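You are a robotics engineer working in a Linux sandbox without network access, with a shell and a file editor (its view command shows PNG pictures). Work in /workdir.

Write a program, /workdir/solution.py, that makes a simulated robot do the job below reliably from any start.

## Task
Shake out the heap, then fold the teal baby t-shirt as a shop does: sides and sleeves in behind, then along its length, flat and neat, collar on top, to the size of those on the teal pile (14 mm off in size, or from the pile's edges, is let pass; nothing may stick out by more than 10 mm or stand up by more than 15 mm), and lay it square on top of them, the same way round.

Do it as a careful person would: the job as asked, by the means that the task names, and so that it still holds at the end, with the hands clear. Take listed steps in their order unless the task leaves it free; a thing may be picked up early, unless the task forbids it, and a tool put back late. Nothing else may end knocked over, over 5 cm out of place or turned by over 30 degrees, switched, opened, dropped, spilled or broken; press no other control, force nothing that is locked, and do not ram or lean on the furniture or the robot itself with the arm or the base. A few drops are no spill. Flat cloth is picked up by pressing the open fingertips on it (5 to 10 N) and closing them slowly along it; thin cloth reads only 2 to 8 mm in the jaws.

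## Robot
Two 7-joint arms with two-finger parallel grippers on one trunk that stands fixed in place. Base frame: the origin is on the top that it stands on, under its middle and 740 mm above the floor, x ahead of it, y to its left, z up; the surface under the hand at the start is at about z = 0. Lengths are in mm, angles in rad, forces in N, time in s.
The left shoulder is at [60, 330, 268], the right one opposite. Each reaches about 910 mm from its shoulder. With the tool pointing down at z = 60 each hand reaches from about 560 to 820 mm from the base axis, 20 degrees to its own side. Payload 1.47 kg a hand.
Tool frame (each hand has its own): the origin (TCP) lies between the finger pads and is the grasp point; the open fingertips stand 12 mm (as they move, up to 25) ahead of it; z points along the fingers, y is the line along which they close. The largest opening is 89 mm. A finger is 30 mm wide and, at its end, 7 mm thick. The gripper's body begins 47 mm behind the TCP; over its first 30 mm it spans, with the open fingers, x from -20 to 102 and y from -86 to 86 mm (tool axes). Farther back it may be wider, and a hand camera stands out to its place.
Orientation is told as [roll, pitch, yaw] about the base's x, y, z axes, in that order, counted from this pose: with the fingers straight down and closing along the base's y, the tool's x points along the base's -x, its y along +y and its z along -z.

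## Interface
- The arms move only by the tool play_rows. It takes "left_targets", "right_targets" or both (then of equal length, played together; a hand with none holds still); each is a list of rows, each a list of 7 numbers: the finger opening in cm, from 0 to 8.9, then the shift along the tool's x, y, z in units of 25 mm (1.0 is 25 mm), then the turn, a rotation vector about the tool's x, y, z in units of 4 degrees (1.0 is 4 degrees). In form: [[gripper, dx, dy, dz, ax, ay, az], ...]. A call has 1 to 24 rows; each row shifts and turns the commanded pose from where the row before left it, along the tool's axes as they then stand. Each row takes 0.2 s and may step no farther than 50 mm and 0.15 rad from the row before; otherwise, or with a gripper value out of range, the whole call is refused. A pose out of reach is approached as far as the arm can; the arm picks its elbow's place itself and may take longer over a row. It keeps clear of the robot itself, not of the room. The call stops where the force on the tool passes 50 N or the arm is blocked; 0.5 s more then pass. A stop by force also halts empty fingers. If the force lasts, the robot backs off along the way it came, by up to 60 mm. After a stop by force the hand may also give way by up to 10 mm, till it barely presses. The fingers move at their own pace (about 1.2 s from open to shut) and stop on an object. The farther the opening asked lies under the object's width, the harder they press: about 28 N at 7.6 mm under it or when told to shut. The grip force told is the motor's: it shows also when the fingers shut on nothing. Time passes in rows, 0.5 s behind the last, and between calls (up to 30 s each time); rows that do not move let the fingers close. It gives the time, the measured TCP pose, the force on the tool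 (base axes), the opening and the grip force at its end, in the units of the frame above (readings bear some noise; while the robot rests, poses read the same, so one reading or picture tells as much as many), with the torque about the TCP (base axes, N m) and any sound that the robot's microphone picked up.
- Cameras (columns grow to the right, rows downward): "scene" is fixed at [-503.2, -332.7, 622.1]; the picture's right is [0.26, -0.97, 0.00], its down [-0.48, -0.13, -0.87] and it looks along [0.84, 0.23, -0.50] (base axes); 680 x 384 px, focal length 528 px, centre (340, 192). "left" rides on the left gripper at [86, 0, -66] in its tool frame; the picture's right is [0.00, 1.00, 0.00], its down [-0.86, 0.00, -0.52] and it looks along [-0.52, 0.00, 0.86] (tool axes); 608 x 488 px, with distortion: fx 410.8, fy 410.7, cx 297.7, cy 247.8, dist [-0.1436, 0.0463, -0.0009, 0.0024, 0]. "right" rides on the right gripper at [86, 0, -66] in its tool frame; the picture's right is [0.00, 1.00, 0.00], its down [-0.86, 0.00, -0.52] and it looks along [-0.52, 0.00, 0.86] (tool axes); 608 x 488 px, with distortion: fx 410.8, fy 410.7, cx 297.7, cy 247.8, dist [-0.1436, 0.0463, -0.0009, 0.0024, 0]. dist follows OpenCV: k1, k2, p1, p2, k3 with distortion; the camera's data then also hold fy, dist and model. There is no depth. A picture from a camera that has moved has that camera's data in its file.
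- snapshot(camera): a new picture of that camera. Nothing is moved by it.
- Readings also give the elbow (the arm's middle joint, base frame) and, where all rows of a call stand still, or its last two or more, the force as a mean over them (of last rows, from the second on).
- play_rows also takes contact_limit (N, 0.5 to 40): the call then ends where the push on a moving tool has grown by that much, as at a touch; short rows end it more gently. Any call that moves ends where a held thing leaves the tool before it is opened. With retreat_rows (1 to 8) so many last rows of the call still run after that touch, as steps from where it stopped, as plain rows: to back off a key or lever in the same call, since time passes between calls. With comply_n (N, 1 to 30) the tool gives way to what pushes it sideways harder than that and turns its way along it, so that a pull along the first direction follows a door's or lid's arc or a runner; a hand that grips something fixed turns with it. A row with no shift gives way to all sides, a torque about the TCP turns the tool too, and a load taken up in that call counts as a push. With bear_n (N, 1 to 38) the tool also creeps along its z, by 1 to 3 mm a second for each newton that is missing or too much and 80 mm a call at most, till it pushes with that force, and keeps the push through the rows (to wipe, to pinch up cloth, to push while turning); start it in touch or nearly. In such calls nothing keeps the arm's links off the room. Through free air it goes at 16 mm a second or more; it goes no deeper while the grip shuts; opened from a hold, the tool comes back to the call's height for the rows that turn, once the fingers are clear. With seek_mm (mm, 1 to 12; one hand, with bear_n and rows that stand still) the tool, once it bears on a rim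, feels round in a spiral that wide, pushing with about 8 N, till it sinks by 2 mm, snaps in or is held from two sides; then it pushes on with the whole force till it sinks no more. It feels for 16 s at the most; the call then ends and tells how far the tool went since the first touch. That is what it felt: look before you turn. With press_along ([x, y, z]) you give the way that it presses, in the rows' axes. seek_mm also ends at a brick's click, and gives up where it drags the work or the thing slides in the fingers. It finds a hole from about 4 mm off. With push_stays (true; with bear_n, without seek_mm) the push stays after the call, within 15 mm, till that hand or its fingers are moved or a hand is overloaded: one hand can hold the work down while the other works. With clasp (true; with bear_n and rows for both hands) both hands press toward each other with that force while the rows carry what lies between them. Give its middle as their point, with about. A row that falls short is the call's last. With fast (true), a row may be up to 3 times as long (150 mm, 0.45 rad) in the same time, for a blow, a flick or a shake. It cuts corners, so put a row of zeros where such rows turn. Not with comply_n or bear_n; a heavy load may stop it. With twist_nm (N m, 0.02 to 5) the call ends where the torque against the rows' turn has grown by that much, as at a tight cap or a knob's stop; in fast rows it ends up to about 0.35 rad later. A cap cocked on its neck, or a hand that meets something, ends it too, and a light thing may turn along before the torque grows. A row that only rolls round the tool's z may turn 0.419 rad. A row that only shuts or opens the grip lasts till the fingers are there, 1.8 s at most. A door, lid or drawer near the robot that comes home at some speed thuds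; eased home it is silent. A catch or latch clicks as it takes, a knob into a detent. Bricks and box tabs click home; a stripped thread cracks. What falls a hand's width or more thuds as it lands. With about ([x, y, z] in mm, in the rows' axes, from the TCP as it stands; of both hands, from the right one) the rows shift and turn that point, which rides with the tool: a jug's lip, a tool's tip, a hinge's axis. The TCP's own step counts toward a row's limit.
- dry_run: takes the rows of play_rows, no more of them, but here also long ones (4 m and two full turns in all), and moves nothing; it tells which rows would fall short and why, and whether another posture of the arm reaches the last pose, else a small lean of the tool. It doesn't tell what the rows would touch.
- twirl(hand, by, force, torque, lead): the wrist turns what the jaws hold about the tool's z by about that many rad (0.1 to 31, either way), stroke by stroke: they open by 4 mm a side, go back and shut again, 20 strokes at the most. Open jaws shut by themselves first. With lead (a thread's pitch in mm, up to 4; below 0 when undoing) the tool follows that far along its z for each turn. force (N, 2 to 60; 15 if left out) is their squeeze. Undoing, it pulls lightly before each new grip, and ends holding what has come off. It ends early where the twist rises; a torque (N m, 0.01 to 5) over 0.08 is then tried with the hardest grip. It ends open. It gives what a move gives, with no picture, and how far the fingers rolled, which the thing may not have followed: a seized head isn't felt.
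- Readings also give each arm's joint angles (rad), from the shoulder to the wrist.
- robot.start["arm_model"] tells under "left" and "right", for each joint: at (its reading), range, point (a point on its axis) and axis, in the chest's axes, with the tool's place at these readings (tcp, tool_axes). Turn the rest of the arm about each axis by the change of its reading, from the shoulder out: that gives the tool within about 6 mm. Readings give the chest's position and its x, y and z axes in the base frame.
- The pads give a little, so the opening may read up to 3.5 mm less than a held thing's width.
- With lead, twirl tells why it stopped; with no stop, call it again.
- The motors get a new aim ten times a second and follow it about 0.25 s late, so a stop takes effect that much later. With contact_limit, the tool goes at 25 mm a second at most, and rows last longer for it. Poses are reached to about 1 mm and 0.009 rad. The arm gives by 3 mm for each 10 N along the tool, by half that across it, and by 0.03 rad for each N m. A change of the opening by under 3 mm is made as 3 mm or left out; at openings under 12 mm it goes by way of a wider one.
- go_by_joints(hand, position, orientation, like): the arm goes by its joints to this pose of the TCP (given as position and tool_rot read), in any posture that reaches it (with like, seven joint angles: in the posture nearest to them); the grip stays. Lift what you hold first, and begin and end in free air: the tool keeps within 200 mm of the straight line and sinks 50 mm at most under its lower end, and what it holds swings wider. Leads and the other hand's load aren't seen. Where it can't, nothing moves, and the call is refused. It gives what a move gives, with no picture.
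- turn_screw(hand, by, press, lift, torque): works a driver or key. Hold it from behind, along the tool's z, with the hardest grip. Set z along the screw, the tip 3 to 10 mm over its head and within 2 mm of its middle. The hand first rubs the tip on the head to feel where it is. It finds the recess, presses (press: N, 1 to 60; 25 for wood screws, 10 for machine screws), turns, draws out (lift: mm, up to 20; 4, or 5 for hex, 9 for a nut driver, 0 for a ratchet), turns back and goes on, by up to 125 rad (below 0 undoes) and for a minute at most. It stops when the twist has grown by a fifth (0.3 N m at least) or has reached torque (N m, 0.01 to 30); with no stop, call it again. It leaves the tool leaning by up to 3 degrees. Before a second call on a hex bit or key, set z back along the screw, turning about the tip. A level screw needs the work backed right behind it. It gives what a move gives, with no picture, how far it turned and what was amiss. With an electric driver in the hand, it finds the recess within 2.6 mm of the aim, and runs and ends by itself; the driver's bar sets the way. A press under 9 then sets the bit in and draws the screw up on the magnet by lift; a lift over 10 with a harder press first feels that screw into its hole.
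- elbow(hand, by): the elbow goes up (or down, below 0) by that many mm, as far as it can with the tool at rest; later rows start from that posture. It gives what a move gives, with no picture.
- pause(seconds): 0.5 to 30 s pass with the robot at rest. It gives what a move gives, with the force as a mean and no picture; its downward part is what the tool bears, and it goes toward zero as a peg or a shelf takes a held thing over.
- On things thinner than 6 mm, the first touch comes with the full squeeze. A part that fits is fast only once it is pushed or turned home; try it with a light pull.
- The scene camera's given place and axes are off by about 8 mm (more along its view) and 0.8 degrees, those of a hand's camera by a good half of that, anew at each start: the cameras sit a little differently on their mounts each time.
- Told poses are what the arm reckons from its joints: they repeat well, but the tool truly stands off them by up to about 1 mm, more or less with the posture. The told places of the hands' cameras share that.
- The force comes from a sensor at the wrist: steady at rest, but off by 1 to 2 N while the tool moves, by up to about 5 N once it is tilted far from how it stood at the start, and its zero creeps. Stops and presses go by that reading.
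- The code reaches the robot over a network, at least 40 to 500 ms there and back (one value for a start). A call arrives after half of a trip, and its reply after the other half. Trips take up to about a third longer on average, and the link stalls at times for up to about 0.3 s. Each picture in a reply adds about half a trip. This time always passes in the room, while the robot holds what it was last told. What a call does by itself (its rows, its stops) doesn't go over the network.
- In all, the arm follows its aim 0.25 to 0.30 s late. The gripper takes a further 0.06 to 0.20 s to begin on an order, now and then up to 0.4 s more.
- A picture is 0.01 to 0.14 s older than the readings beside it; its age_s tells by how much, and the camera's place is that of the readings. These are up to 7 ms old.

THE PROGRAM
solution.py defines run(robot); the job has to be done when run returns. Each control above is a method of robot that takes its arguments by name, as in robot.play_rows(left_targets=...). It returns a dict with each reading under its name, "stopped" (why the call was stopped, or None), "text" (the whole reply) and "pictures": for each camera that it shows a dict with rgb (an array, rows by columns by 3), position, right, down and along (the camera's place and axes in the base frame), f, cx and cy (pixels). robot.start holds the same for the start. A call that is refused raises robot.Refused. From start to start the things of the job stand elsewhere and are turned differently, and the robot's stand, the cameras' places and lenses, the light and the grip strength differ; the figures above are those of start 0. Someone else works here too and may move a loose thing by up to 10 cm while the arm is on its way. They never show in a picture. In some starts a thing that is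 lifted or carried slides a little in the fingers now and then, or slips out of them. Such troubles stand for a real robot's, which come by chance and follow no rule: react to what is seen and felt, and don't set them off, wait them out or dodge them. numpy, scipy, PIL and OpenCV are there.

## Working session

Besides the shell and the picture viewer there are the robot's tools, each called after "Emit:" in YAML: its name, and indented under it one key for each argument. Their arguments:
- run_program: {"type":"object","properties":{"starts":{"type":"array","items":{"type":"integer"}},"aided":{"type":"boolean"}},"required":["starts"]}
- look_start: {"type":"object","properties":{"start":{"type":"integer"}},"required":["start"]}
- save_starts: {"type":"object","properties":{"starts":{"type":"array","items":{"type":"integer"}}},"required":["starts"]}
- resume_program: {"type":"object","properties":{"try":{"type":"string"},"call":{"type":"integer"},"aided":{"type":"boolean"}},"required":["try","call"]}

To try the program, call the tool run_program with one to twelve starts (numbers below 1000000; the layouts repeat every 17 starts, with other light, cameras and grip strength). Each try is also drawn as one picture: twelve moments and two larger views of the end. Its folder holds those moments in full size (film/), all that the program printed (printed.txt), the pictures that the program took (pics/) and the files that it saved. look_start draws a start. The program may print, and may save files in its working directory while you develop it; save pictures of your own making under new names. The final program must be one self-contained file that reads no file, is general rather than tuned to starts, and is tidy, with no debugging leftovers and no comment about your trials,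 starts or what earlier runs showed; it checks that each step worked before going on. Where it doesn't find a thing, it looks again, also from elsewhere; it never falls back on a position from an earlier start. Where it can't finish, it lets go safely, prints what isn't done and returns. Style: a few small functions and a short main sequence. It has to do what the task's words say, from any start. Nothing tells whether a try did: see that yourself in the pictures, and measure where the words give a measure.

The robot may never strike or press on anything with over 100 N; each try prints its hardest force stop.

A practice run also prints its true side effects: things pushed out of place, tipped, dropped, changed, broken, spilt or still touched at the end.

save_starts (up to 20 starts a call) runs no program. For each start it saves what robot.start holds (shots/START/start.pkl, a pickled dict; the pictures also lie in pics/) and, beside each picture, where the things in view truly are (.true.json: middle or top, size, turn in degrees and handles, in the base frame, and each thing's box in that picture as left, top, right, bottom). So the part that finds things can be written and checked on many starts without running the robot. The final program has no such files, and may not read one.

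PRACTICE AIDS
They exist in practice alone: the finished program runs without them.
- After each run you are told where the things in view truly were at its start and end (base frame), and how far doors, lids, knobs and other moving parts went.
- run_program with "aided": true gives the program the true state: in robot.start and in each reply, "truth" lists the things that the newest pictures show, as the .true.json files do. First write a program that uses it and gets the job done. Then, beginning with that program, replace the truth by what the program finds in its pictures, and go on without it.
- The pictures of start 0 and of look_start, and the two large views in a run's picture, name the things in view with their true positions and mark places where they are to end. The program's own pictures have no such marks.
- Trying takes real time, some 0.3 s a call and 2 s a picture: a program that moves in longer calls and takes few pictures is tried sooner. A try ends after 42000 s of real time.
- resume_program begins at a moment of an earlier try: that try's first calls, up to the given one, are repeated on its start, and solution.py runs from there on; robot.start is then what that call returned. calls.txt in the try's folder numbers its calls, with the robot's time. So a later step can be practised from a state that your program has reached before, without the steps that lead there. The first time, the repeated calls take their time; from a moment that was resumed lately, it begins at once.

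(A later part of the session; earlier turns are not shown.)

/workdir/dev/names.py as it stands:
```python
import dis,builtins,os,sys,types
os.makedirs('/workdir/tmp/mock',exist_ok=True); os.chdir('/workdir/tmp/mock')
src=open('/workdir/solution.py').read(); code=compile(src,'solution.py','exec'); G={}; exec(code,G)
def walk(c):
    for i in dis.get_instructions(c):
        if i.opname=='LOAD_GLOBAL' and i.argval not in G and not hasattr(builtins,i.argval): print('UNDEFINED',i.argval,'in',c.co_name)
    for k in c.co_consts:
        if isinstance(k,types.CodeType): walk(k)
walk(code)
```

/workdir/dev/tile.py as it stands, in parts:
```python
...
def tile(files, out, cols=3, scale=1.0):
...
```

```bash
cd /workdir/runs; ls; for d in 026_start*; do echo "== $d"; grep -E "^(WAY|sleeves|find|FLAT|edges|strip|packet)|SETBACK" $d/log.txt | cut -c1-130 | awk '/^find/{printf "[%s %s %s mis=%s] ", $2, ($0~/ up /?"up":"dn"), ($0~/hem None/?"-":"H"), $NF; next} /^sleeves/{printf "%s ", $0; next} /^WAY/{print "-> " $2; next} {print}'; done
```

```text
002_start1
003_start0
004_start0
005_start0
006_start0
006_start1
006_start3
007_start0
007_start1
007_start3
007_start4
008_start0
008_start1
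008_start3
008_start4
009_start3
010_start3
011_start3
012_start3
013_start3
014_start3
015_start3
016_start3
017_start0
017_start16
017_start2
017_start4
017_start6
017_start7
018_start0
018_start1
018_start3
018_start4
018_start6
018_start7
019_start0
019_start1
019_start3
019_start4
019_start6
019_start7
021_start0
021_start1
021_start10
021_start11
021_start12
021_start3
021_start4
021_start5
021_start6
021_start7
021_start8
021_start9
022_start0
022_start1
022_start10
022_start11
022_start12
022_start3
022_start4
022_start5
022_start6
022_start7
022_start8
022_start9
023_start10
024_start10
025_start10
026_start0
026_start1
026_start12
026_start14
026_start16
026_start3
026_start4
026_start5
026_start6
026_start7
026_start8
026_start9
== 026_start0
[1 up - mis=125.7] [2 up - mis=122.1] [3 up - mis=106.4] sleeves [81. 80.] -> tip
[4 dn - mis=87.6] sleeves [90. 71.] -> tips
[5 dn H mis=67.0] sleeves [149. 231.] -> hem
[6 up H mis=7.3] sleeves [190. 208.] -> tips
[7 dn - mis=50.9] sleeves [139.  88.] -> tips
[8 dn H mis=83.7] sleeves [141. 165.] -> hem
[9 dn H mis=5.5] sleeves [156. 190.] -> hem
[10 up H mis=9.1] sleeves [158. 200.] -> hem
== 026_start1
[1 up - mis=126.4] [2 up - mis=122.8] [3 up - mis=106.9] sleeves [81. 80.] -> tip
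[4 dn - mis=71.6] sleeves [83. 67.] -> tips
[5 up - mis=48.2] sleeves [124. 128.] -> tips
[6 dn H mis=66.8] sleeves [152. 215.] -> hem
[7 up H mis=8.2] sleeves [201. 207.] -> tip
[8 dn - mis=94.2] sleeves [148. 137.] -> tips
[9 dn H mis=66.3] sleeves [194. 197.] -> hem
[10 up H mis=7.9] sleeves [207. 181.] -> hem
== 026_start12
[1 up - mis=125.9] [2 up - mis=121.8] [3 up - mis=105.9] sleeves [78. 81.] -> tip
[4 dn - mis=70.3] sleeves [72. 72.] -> tips
[5 dn - mis=97.4] sleeves [89. 82.] -> tips
[6 dn - mis=92.6] sleeves [158. 137.] -> tips
[7 dn - mis=71.3] sleeves [164. 183.] -> tip
[8 dn - mis=76.7] sleeves [84. 82.] -> tips
[9 dn H mis=68.3] sleeves [158. 226.] -> hem
[10 up H mis=7.8] sleeves [204. 177.] -> tip
== 026_start14
[1 up - mis=125.5] [2 up - mis=121.7] [3 up - mis=106.9] sleeves [81. 80.] -> tip
[4 dn - mis=84.4] sleeves [80. 76.] -> tips
[5 dn H mis=85.1] sleeves [199. 166.] -> hem
[6 up H mis=5.9] sleeves [203. 206.] -> hem
[7 dn H mis=6.2] sleeves [163. 189.] -> hem
[8 up H mis=8.1] sleeves [212. 185.] -> hem
[9 dn H mis=12.4] sleeves [180. 165.] FLAT
  SETBACK the left hand fell short by 81 mm | time_s: 224.8 left_position: [275.9, 115.7, 71.5] left_tool_rot: [0.0, -0.004, -3.12
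== 026_start16
[1 up - mis=128.0] [2 up - mis=124.3] [3 up - mis=106.9] sleeves [81. 79.] -> tip
[4 dn - mis=88.2] sleeves [99. 78.] -> tips
[5 dn - mis=61.7] sleeves [134. 134.] -> tips
[6 dn - mis=80.1] sleeves [185. 162.] -> tips
[7 dn - mis=70.4] sleeves [179. 158.] -> tip
[8 dn - mis=108.1] sleeves [55. 89.] -> tips
[9 dn - mis=43.9] sleeves [114. 114.] -> tips
[10 dn - mis=49.7] sleeves [126. 133.] -> tips
== 026_start3
[1 up - mis=125.5] [2 up - mis=122.7] [3 up - mis=106.2] sleeves [79. 81.] -> tip
[4 dn - mis=70.8] sleeves [80. 67.] -> tips
[5 up - mis=41.0] sleeves [130. 130.] -> tips
[6 dn H mis=70.7] sleeves [151. 218.] -> hem
[7 up H mis=9.3] sleeves [205. 205.] -> hem
[8 dn H mis=18.3] sleeves [147. 185.] -> hem
[9 up H mis=16.6] sleeves [197. 187.] -> hem
[10 dn - mis=15.7] sleeves [164. 198.] -> hem
== 026_start4
[1 up - mis=125.8] [2 up - mis=123.6] [3 up - mis=106.9] sleeves [81. 80.] -> tip
[4 dn - mis=67.0] sleeves [83. 70.] -> tips
[5 dn - mis=54.7] sleeves [131. 128.] -> tips
[6 dn - mis=84.3] sleeves [173. 172.] -> tips
[7 dn - mis=61.8] sleeves [142. 174.] -> tip
[8 dn - mis=92.4] sleeves [97. 70.] -> tips
[9 dn - mis=70.3] sleeves [133. 210.] -> tips
[10 dn H mis=77.2] sleeves [153. 248.] -> hem
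== 026_start5
[1 up - mis=125.4] [2 up - mis=122.7] [3 up - mis=106.3] sleeves [79. 81.] -> tip
[4 dn - mis=71.5] sleeves [88. 77.] -> tips
[5 dn - mis=83.8] sleeves [181. 160.] -> tips
[6 up - mis=72.9] sleeves [179. 174.] -> tips
[7 dn H mis=56.5] sleeves [183. 180.] -> hem
[8 up H mis=6.2] sleeves [203. 168.] -> hem
[9 dn H mis=7.1] sleeves [164. 207.] -> hem
[10 up H mis=6.8] sleeves [186. 205.] -> tip
== 026_start6
[1 up - mis=125.2] [2 up - mis=121.9] [3 up - mis=105.6] sleeves [79. 81.] -> tip
[4 dn - mis=94.1] sleeves [ 57. 102.] -> tips
[5 dn H mis=90.0] sleeves [162. 187.] -> hem
[6 up H mis=13.9] sleeves [192. 206.] -> hem
[7 dn H mis=5.9] sleeves [194. 189.] FLAT
  SETBACK stopped in row 9 (left hand): the force on the tool passed its limit at 84 N (the readings are from after the stop); the
== 026_start7
[1 up - mis=126.4] [2 up - mis=122.0] [3 up - mis=107.8] sleeves [79. 81.] -> tip
[4 dn H mis=78.4] sleeves [98. 85.] -> hem
[5 up - mis=74.5] sleeves [101.  98.] -> tips
[6 up - mis=62.7] sleeves [117. 128.] -> tips
[7 dn H mis=49.2] sleeves [162. 211.] -> hem
  SETBACK the left hand fell short by 280 mm | time_s: 173.4 left_position: [188.0, 16.7, 387.6] left_tool_rot: [0.002, 0.307, -2.
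  SETBACK the left hand fell short by 270 mm | time_s: 175.4 left_position: [185.9, 19.5, 378.1] left_tool_rot: [-0.005, 0.295, -2
== 026_start8
[1 up - mis=126.7] [2 up - mis=122.8] [3 up - mis=107.1] sleeves [79. 81.] -> tip
[4 dn - mis=69.9] sleeves [79. 73.] -> tips
[5 dn H mis=68.9] sleeves [160. 204.] -> hem
[6 up H mis=6.0] sleeves [165. 208.] -> hem
[7 dn H mis=7.8] sleeves [155. 165.] -> hem
[8 up H mis=7.7] sleeves [170. 189.] -> tips
[9 dn - mis=66.8] sleeves [149. 107.] -> tips
[10 dn H mis=67.2] sleeves [157. 209.] -> hem
== 026_start9
[1 up - mis=126.2] [2 up - mis=122.6] [3 up - mis=106.4] sleeves [79. 82.] -> tip
[4 dn - mis=82.9] sleeves [85. 78.] -> tips
[5 dn H mis=72.5] sleeves [153. 224.] -> hem
[6 up H mis=8.4] sleeves [200. 213.] -> hem
[7 dn H mis=8.8] sleeves [192. 183.] FLAT
  SETBACK the right hand fell short by 56 mm | time_s: 165.0 left_position: [120.3, 124.9, 132.5] left_tool_rot: [0.002, 0.14, -0.
  SETBACK the right hand fell short by 54 mm | time_s: 166.1 left_position: [120.2, 125.0, 132.4] left_tool_rot: [0.004, 0.14, -0.
```

```bash
cd /workdir/dev; cat sheet.py; cat x0.py; cat smoke.sh build.sh; cat mock.py | head -80
```

```text
import sys,glob,os,cv2,numpy as np
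sys.path.insert(0,'/workdir/dev'); from tile import tile
run,first,last,scale=sys.argv[1],int(sys.argv[2]),int(sys.argv[3]),float(sys.argv[4])
starts=sys.argv[5:] or sorted((d.split('start')[1] for d in glob.glob(f'/workdir/runs/{run}_start*')),key=int)
ims=[]
for s in starts:
    fs=sorted(glob.glob(f'/workdir/runs/{run}_start{s}/o*.png'))
    fs=fs[first:] if first<0 else fs[first-1:last]
    n=-first if first<0 else last-first+1
    for k in range(n):
        im=cv2.imread(fs[k]) if k<len(fs) else np.zeros((520,520,3),np.uint8)
        if im.shape[:2]!=(520,520): im=cv2.resize(im,(520,417))
        else: im=im[50:467]
        im=cv2.resize(im,None,fx=scale,fy=scale,interpolation=cv2.INTER_AREA)
        if k<len(fs): cv2.putText(im,f's{s} '+os.path.basename(fs[k])[:-4],(3,12),0,0.42,(0,0,255),1)
        ims.append(im)
tile(ims,'/workdir/tmp/t.png',int(os.environ.get('COLS',n)),1)
V = dict(short=10, sleeve_z=10, two=True, bend=14, drawn=58, bias=[0, 0], shoulder=0, lays=9, tent=46, tent_dz=2.5, spread=66,
         flicks=[(55, 0, 30), (-55, 0, 30), (55, 0, 30), (-55, 0, 30), (0, 0, 70), (0, 0, -50), (0, 0, 70), (0, 0, -50)])
def resumed(robot, folder):
    cell = Cell(robot)
    cell.__dict__.update(pickle.load(open("/workdir/runs/%s/cell.pkl" % folder, "rb")))
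    cell.room = cell.room.astype(float)
    return cell
def watch(cell, tag, hand="left"):
    side_shot(cell, hand, tag)
def press(cell, hand, at, yaw, opening=OPEN, z=45, force=5):
    cell.travel({hand: pose(at, tip(opening) + z + 40, yaw, opening)})
    cell.move({hand: cell.shifted(hand, dz=-40)}, step=12)
    cell.move({hand: cell.shifted(hand, dz=-44)}, step=4, contact_limit=force)
def stereo(cell, at, z):
    for d in (-45, 45):
        cell.travel({"right": view_pose(np.array(at) + [25, d], 300 + z, 180, 24)})
        SAVED.append((cell.picture("right"), np.array(at), z, dict(TRUTH)))
    pickle.dump(SAVED, open("finds.pkl", "wb"))
cd /workdir; python3 dev/mock.py 10 022_start10:0~8,8,8,9,9,10,11,12,13,13,14,15,16,18 025_start10:1,9,8,7 024_start10:12,13,12,13,12,13; grep -v "  mv" tmp/mock/log.txt | cut -c1-200 | tail -${1:-12}
#!/bin/bash
# build.sh main.py  -> debug build
cd /workdir/dev; cat p[1-8]_*.py dbg.py "$@" > ../solution.py; python3 -c "import ast;ast.parse(open('/workdir/solution.py').read())"
python3 /workdir/dev/names.py
"""Kinematic stand-in that replays saved pictures: python3 mock.py <survey run> <picture files...>"""
import sys,os,glob,pickle,json,runpy,cv2,numpy as np
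from scipy.spatial.transform import Rotation as Ro
os.makedirs('/workdir/tmp/mock',exist_ok=True); os.chdir('/workdir/tmp/mock')
def loadpic(f):
    j=json.load(open(f[:-4]+'.json')); p={k:(np.array(v) if isinstance(v,list) else v) for k,v in j.items()}
    p['rgb']=cv2.imread(f)[...,::-1]; return p
def pics(run): return [f for f in sorted(glob.glob(f'/workdir/runs/{run}/pics/*.png')) if not os.path.basename(f).startswith('000')]
D=np.diag([-1.,1,-1])
class Robot:
    class Refused(Exception): pass
    def __init__(s,start,files):
        s.start=pickle.load(open(f'/workdir/shots/{start}/start.pkl','rb')); s.r={k:v for k,v in s.start.items() if k!='pictures'}; s.files=files; s.r['stopped']=None; s.r['text']=''
    def snapshot(s,camera):
        f=s.files.pop(0) if len(s.files)>1 else s.files[0]
        return dict(pictures={camera:loadpic(f)})
    def pause(s,seconds): return dict(s.r)
    def play_rows(s,fast=False,contact_limit=None,bear_n=None,**t):
        s.r['stopped']=None
        for k,rows in t.items():
            h=k[:-8]; p=np.array(s.r[h+'_position'],float); R=Ro.from_euler('xyz',s.r[h+'_tool_rot']).as_matrix()@D
            assert 1<=len(rows)<=24
            for w,*v in rows:
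                v=np.array(v); m=3 if fast else 1
                assert 0<=w<=8.9 and np.linalg.norm(v[:3])*25<=50*m and np.radians(4*np.linalg.norm(v[3:]))<=0.15*m,(w,v)
                p=p+R@v[:3]*25; R=R@Ro.from_rotvec(v[3:]*4,degrees=True).as_matrix()
            s.r[h+'_position']=p.tolist(); s.r[h+'_tool_rot']=Ro.from_matrix(R@D).as_euler('xyz').tolist(); s.r[h+'_gripper_width']=max(4,w*10)
        if contact_limit: s.r['stopped']='touch, as was asked'
        s.r['time_s']+=0.2*len(rows)+0.7
        return dict(s.r)
if __name__=='__main__':
    files=[]
    for a in sys.argv[2:]:
        run,idx=a.split(':'); P=pics(run)
        for i in idx.split(','):
            files+=P[int(i.split('~')[0]):int(i.split('~')[1])] if '~' in i else [P[int(i)]]
    runpy.run_path('/workdir/solution.py')['run'](Robot(int(sys.argv[1]),files))
```

```bash
cd /workdir; python3 - <<'E'
import sys,glob,cv2
sys.path.insert(0,'dev'); from tile import tile
L=[(0,6),(0,9),(0,10),(14,6),(14,7),(14,8),(14,9),(6,6),(6,7),(9,6),(9,7),(8,6),(8,7),(5,8),(5,9),(5,10)]
ims=[]
for s,k in L:
    f=glob.glob(f'runs/026_start{s}/o{k:02d}*.png')[0]
    im=cv2.imread(f)[40:480,20:500].copy(); cv2.putText(im,f's{s} {k}',(3,14),0,0.5,(0,0,255),1); ims.append(im)
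tile(ims,'/workdir/tmp/t.png',4,0.9)
E
```

```text
(no output)
```

View /workdir/tmp/t.png

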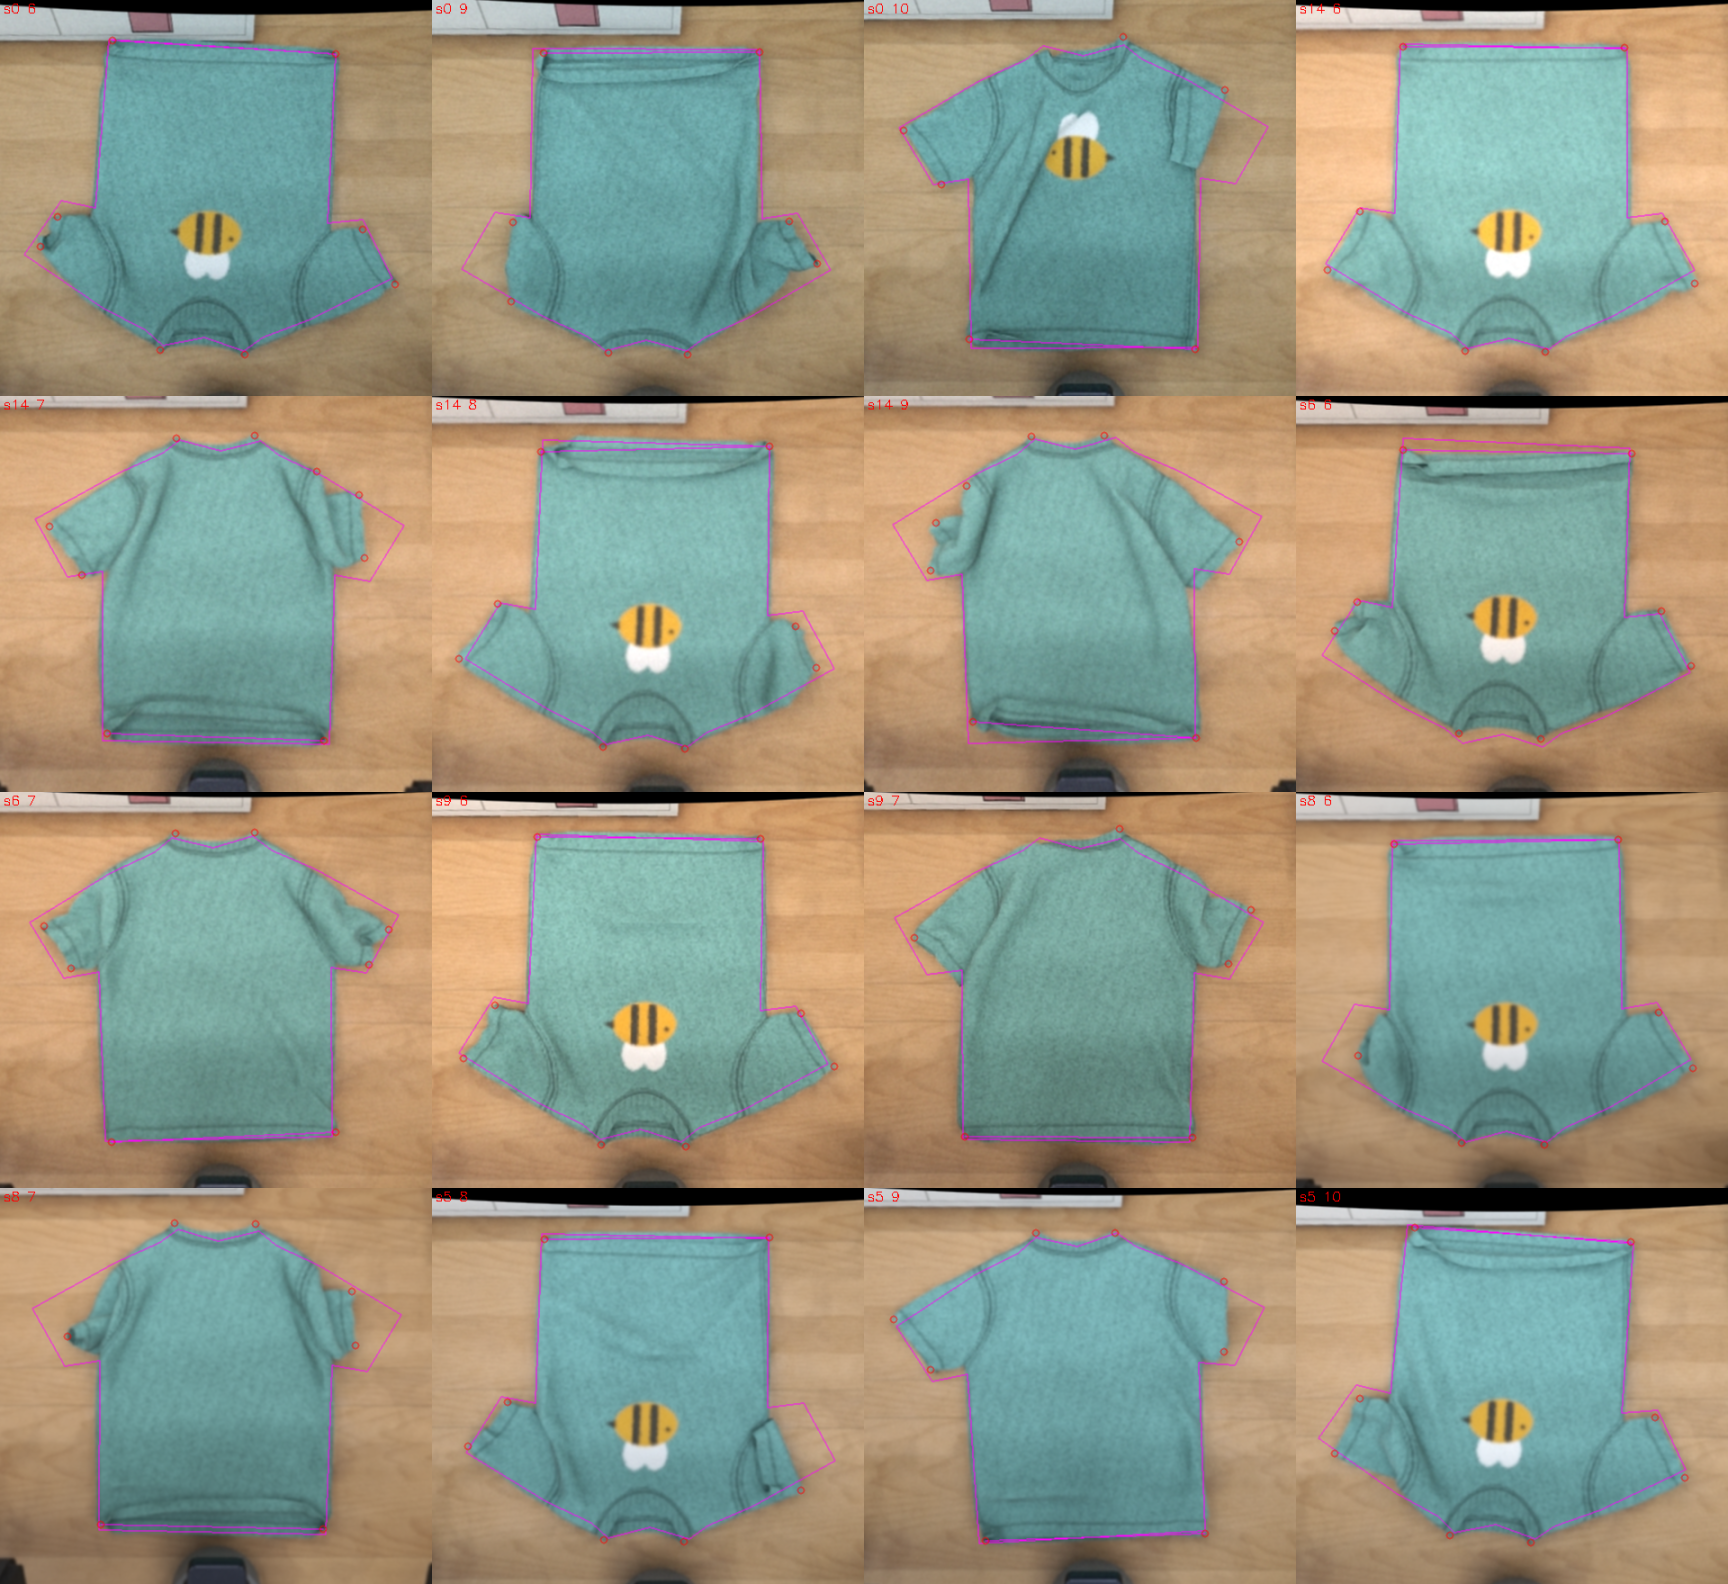

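```bash
cd /workdir/runs; for d in 022_start* ; do echo "== $d"; grep -E "^(WAY|sleeves|find|FLAT|edges|strip|packet)|SETBACK" $d/log.txt | cut -c1-130 | awk '/^find/{printf "[%s %s %s mis=%s] ", $2, ($0~/ up /?"up":"dn"), ($0~/hem None/?"-":"H"), $NF; next} /^sleeves/{printf "%s ", $0; next} /^WAY/{printf "-> %s ", $2; next} {print}'; echo; done | cut -c1-420; ls ../dev/old; grep -n "shoulder" -r ../dev/old/*.py | head
```

```text
== 022_start0
[1 up - mis=122.6] [2 up - mis=126.2] [3 up - mis=105.5] -> tip [4 dn - mis=74.0] -> tips [5 up - mis=72.9] -> tips [6 dn - mis=53.4] -> tips [7 dn - mis=59.2] -> tips [8 dn - mis=67.8] -> tip [9 dn - mis=69.9] -> tips [10 dn - mis=88.5] -> tips [11 dn - mis=90.0] -> tips 
== 022_start1
[1 up - mis=125.3] [2 up - mis=126.2] [3 up - mis=107.2] -> tip [4 dn - mis=74.8] -> tips [5 up - mis=70.1] -> tips [6 dn - mis=45.0] -> tips [7 dn - mis=56.4] -> tips [8 dn - mis=66.4] -> tip [9 up - mis=97.2] -> tips [10 dn - mis=72.3] -> tips [11 dn - mis=71.2] -> tips   SETBACK the left hand fell short by 166 mm

== 022_start10
[1 up - mis=122.5] [2 up - mis=126.1] [3 up - mis=106.8] -> tip [4 dn - mis=79.3] -> tips [5 dn H mis=55.6] -> hem [6 dn H mis=10.4] -> shoulders [7 dn H mis=8.6] FLAT
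[8 dn - mis=24.5] edges [[-126.0, 88.0], [-126.0, 88.0], [-127.0, 83.0], [-127.0, 83.0], [-128.0, 81.0], [-156.0, 80.0], [-163.0, 77.0], [-144.0, 80
[9 dn - mis=46.9] strip [340.42826171 161.79930374] [[-88.0, 88.0], [-87.0, 88.0], [-84.0, 84.0], [-82.0, 83.0], [-81.0, 81.0], [-78.0, 79.0], [-78.
[11 up - mis=120.2] packet [172.26320795 173.4762805 ]
[13 up - mis=121.8] 
== 022_start11
[1 up - mis=123.6] [2 up - mis=125.7] [3 up - mis=106.9] -> tip [4 dn - mis=70.3] -> tips [5 dn H mis=77.4] -> hem [6 dn H mis=8.7] -> shoulders [7 dn H mis=13.6] FLAT
[8 dn - mis=37.4] edges [[-126.0, 75.0], [-128.0, 79.0], [-128.0, 80.0], [-128.0, 85.0], [-129.0, 89.0], [-130.0, 91.0], [-117.0, 88.0], [-101.0, 81

== 022_start12
[1 up - mis=123.2] [2 up - mis=125.0] [3 up - mis=105.7] -> tip [4 dn - mis=81.6] -> tips [5 up - mis=61.8] -> tips [6 dn H mis=72.3] -> hem [7 dn H mis=10.0] FLAT
[8 dn - mis=23.5] edges [[-126.0, 87.0], [-128.0, 89.0], [-128.0, 92.0], [-127.0, 93.0], [-126.0, 93.0], [-170.0, 94.0], [-166.0, 93.0], [-154.0, 92
[9 dn - mis=49.0] strip [346.54099679 161.02608151] [[-85.0, 79.0], [-85.0, 80.0], [-85.0, 82.0], [-83.0, 82.0], [-80.0, 81.0], [-80.0, 80.0], [-83.
[11 up - mis=119.8] packet [172.75963209 165.78060525]
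[13 up - mis=121.0] 
== 022_start3
[1 up - mis=122.7] [2 up - mis=126.5] [3 up - mis=106.1] -> tip [4 dn - mis=61.8] -> tips [5 up H mis=52.6] -> hem [6 up H mis=4.9] -> hem [7 dn H mis=6.9] FLAT
[8 dn - mis=23.3] edges [[-127.0, 81.0], [-127.0, 87.0], [-127.0, 97.0], [-128.0, 87.0], [-127.0, 81.0], [-168.0, 83.0], [-187.0, 88.0], [-139.0, 91

== 022_start4
[1 up - mis=123.3] [2 up - mis=126.4] [3 up - mis=107.0] -> tip [4 dn - mis=80.5] -> tips [5 up - mis=74.5] -> tips [6 dn - mis=52.1] -> tips [7 dn H mis=73.0] -> hem [8 up H mis=11.1] -> shoulders [9 dn H mis=23.8] FLAT
[10 dn H mis=13.1] edges [[-126.0, 113.0], [-129.0, 119.0], [-127.0, 117.0], [-126.0, 112.0], [-148.0, 104.0], [-188.0, 96.0], [-170.0, 86.0], [-128.
  SETBACK the right hand fell short by 93 mm

== 022_start5
[1 up - mis=121.7] [2 up - mis=126.3] [3 up - mis=107.0] -> tip [4 dn - mis=87.8] -> tips [5 up - mis=70.5] -> tips [6 dn - mis=67.2] -> tips [7 dn H mis=53.8] -> hem   SETBACK the left hand fell short by 85 mm

== 022_start6
[1 up - mis=123.2] [2 up - mis=126.2] [3 up - mis=105.9] -> tip [4 dn - mis=69.4] -> tips [5 dn - mis=78.2] -> tips [6 up H mis=39.9] -> hem [7 up H mis=6.2] -> hem [8 dn H mis=7.4] FLAT
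  SETBACK stopped in row 3 (right hand): the force on the tool passed its limit at 59 N (the readings are from after the stop) (ha

== 022_start7
[1 up - mis=123.3] [2 up - mis=126.8] [3 up - mis=107.5] -> tip [4 dn - mis=68.5] -> tips [5 dn - mis=66.4] -> tips [6 up - mis=65.7] -> tips [7 dn H mis=72.6] -> hem [8 dn H mis=8.6] -> shoulders 
== 022_start8
[1 up - mis=125.2] [2 up - mis=126.4] [3 up - mis=107.0] -> tip [4 dn - mis=80.0] -> tips [5 dn - mis=70.0] -> tips [6 dn - mis=75.2] -> tips [7 dn H mis=67.5] -> hem [8 dn H mis=7.8] -> shoulders [9 dn - mis=32.2] -> tips [10 dn H mis=58.4] -> hem [11 dn H mis=15.2] -> hem 
== 022_start9
[1 up - mis=124.5] [2 up - mis=125.8] [3 up - mis=106.4] -> tip [4 dn - mis=71.1] -> tips [5 dn - mis=78.3] -> tips [6 dn - mis=68.3] -> tips [7 dn - mis=70.1] -> tips [8 up - mis=80.2] -> tip [9 dn - mis=64.5] -> tips [10 dn - mis=73.1] -> tips [11 dn H mis=61.0] -> hem 
p1_motion.py
p2_vision.py
p3_cell.py
p4_unfold.py
p5_fold.py
p6_stack.py
../dev/old/p4_unfold.py:75:def shoulder_plan(cell, cloth, frame):
../dev/old/p4_unfold.py:78:    local, sides = frame.local(cloth.outline), (-V["shoulder"], V["shoulder"])
../dev/old/p4_unfold.py:92:        if not cloth.face_up and (misfit < 25 and last == "shoulders" or misfit < 15 and not V["shoulder"]):
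../dev/old/p4_unfold.py:94:        if misfit < 15 and V["shoulder"]:
../dev/old/p4_unfold.py:95:            way, plan = "shoulders", shoulder_plan(cell, cloth, frame)
../dev/old/p5_fold.py:58:    """Bring the shoulders over onto the hem. They go up first, which draws the hem in to make room."""
```

```bash
cd /workdir; cat dev/e9.py | head -60; grep -n "" runs/009_start3/calls.txt | tail -12 | cut -c1-200
```

```text
def run(robot):
    b = Bot(robot)
    t0 = time.time()
    b.go(left=([400, 90, 150], tool(270)), right=([400, -100, 150], tool(90)))
    nip(b, 32, left=([424, 62], 270, [-15, 0]), right=([427, -72], 90, [-15, 0]))
    keep(b, "left", "pinch", False); keep(b, "right", "pinch", False)
    flip(b, dict(left=[150, 62], right=[150, -66]), zend=20, n=12, h=0.75)
    b.show()
    keep(b, "left", "flip", False); keep(b, "right", "flip", False)
    b.jaws(left=20, right=20)
    b.go(**{h: b.pose(h)[0] + [-20, 0, 50] for h in HANDS})
    top(b, "half", at=(230, 0), dist=400, x=(50, 480), y=(-220, 220))
    b.go(left=look_at([200, 0, 10], 300, 130, 55))
    keep(b, "left", "side", False)
    print("real", time.time() - t0)
19:19 45.8 s snapshot
20:20 49.0 s play_rows
21:21 50.5 s play_rows
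22:22 53.1 s play_rows
23:23 55.0 s play_rows
24:24 56.6 s play_rows
25:25 56.8 s snapshot
26:26 60.6 s play_rows
27:27 62.0 s play_rows
28:28 63.1 s play_rows
29:29 66.4 s play_rows
30:30 66.6 s snapshot
```

```bash
cd /workdir; python3 - <<'E'
import sys,glob,cv2
sys.path.insert(0,'dev'); from tile import tile
L=[(10,5),(10,6),(10,7),(11,5),(11,6),(11,7),(12,6),(12,7),(3,5),(3,6),(3,7),(6,6),(6,7),(6,8),(7,7),(7,8),(8,7),(8,8),(4,8),(4,9)]
ims=[]
for s,k in L:
    f=glob.glob(f'runs/022_start{s}/o{k:02d}*.png')[0]
    im=cv2.imread(f)[40:480,20:500].copy(); cv2.putText(im,f's{s} {k}',(3,20),0,0.7,(0,0,255),2); ims.append(im)
tile(ims,'/workdir/tmp/t.png',5,0.7)
E
sed -n 60,100p dev/old/p4_unfold.py
```

```text
    hull = cv2.convexHull(cloth.outline.astype(np.float32))[:, 0]
    reach = norm(hull[:, None] - held)
    lowest = hull[np.argmax(reach.sum(1) * (reach.min(1) > 110))]
    tips = lowest, hull[norm(hull - lowest).argmax()]
    places = np.array([at + 13 * unit(cloth.points[norm(cloth.points - at) < 40].mean(0) - at) for at in tips])
    span = norm(places[1] - places[0])
    return two_hand_plan(cell, places, 245, span, 130) if span > 200 else None


def hem_plan(cell, ends, toward):
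    along = unit(ends[1] - ends[0])
    places = ends + 13 * np.outer([1, -1], along) + 11 * across(along)
    return two_hand_plan(cell, places, LENGTH - 14, HEM - 28, 158 * toward)


def shoulder_plan(cell, cloth, frame):
    """Held by the tops of its sleeves, the shirt lies down with the sleeves flat, and on the face wanted."""
    toward = 1 if (frame.along[0] > 0) != cloth.face_up else -1
    local, sides = frame.local(cloth.outline), (-V["shoulder"], V["shoulder"])
    tops = [local[np.abs(local[:, 1] - side) < 5, 0].max(initial=0) for side in sides]
    places = frame.place(np.c_[np.subtract(tops, 9), sides])
    drop = np.mean(tops) - 9
    return two_hand_plan(cell, places, drop, norm(places[1] - places[0]) + 3, (drop - 162) * toward)


def spread_face_down(cell):
    """Shake the shirt out until it lies flat with its print underneath."""
    done, held = [], None
    for attempt in range(V["lays"]):
        cloth = cell.find_shirt()
        frame, misfit = spread_frame(cloth)
        last, hem = done[-1] if done else None, cloth.hem()
        if not cloth.face_up and (misfit < 25 and last == "shoulders" or misfit < 15 and not V["shoulder"]):
            return cloth, frame
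        if misfit < 15 and V["shoulder"]:
            way, plan = "shoulders", shoulder_plan(cell, cloth, frame)
        elif misfit < 30:
            toward = 1 if (frame.along[0] > 0) == cloth.face_up else -1
            way, plan = "hem", hem_plan(cell, cloth.nearest(frame.place([[-20, 146], [-20, -146]])), toward)
        elif hem is not None:
            way, plan = "hem", hem_plan(cell, hem, -1)
```

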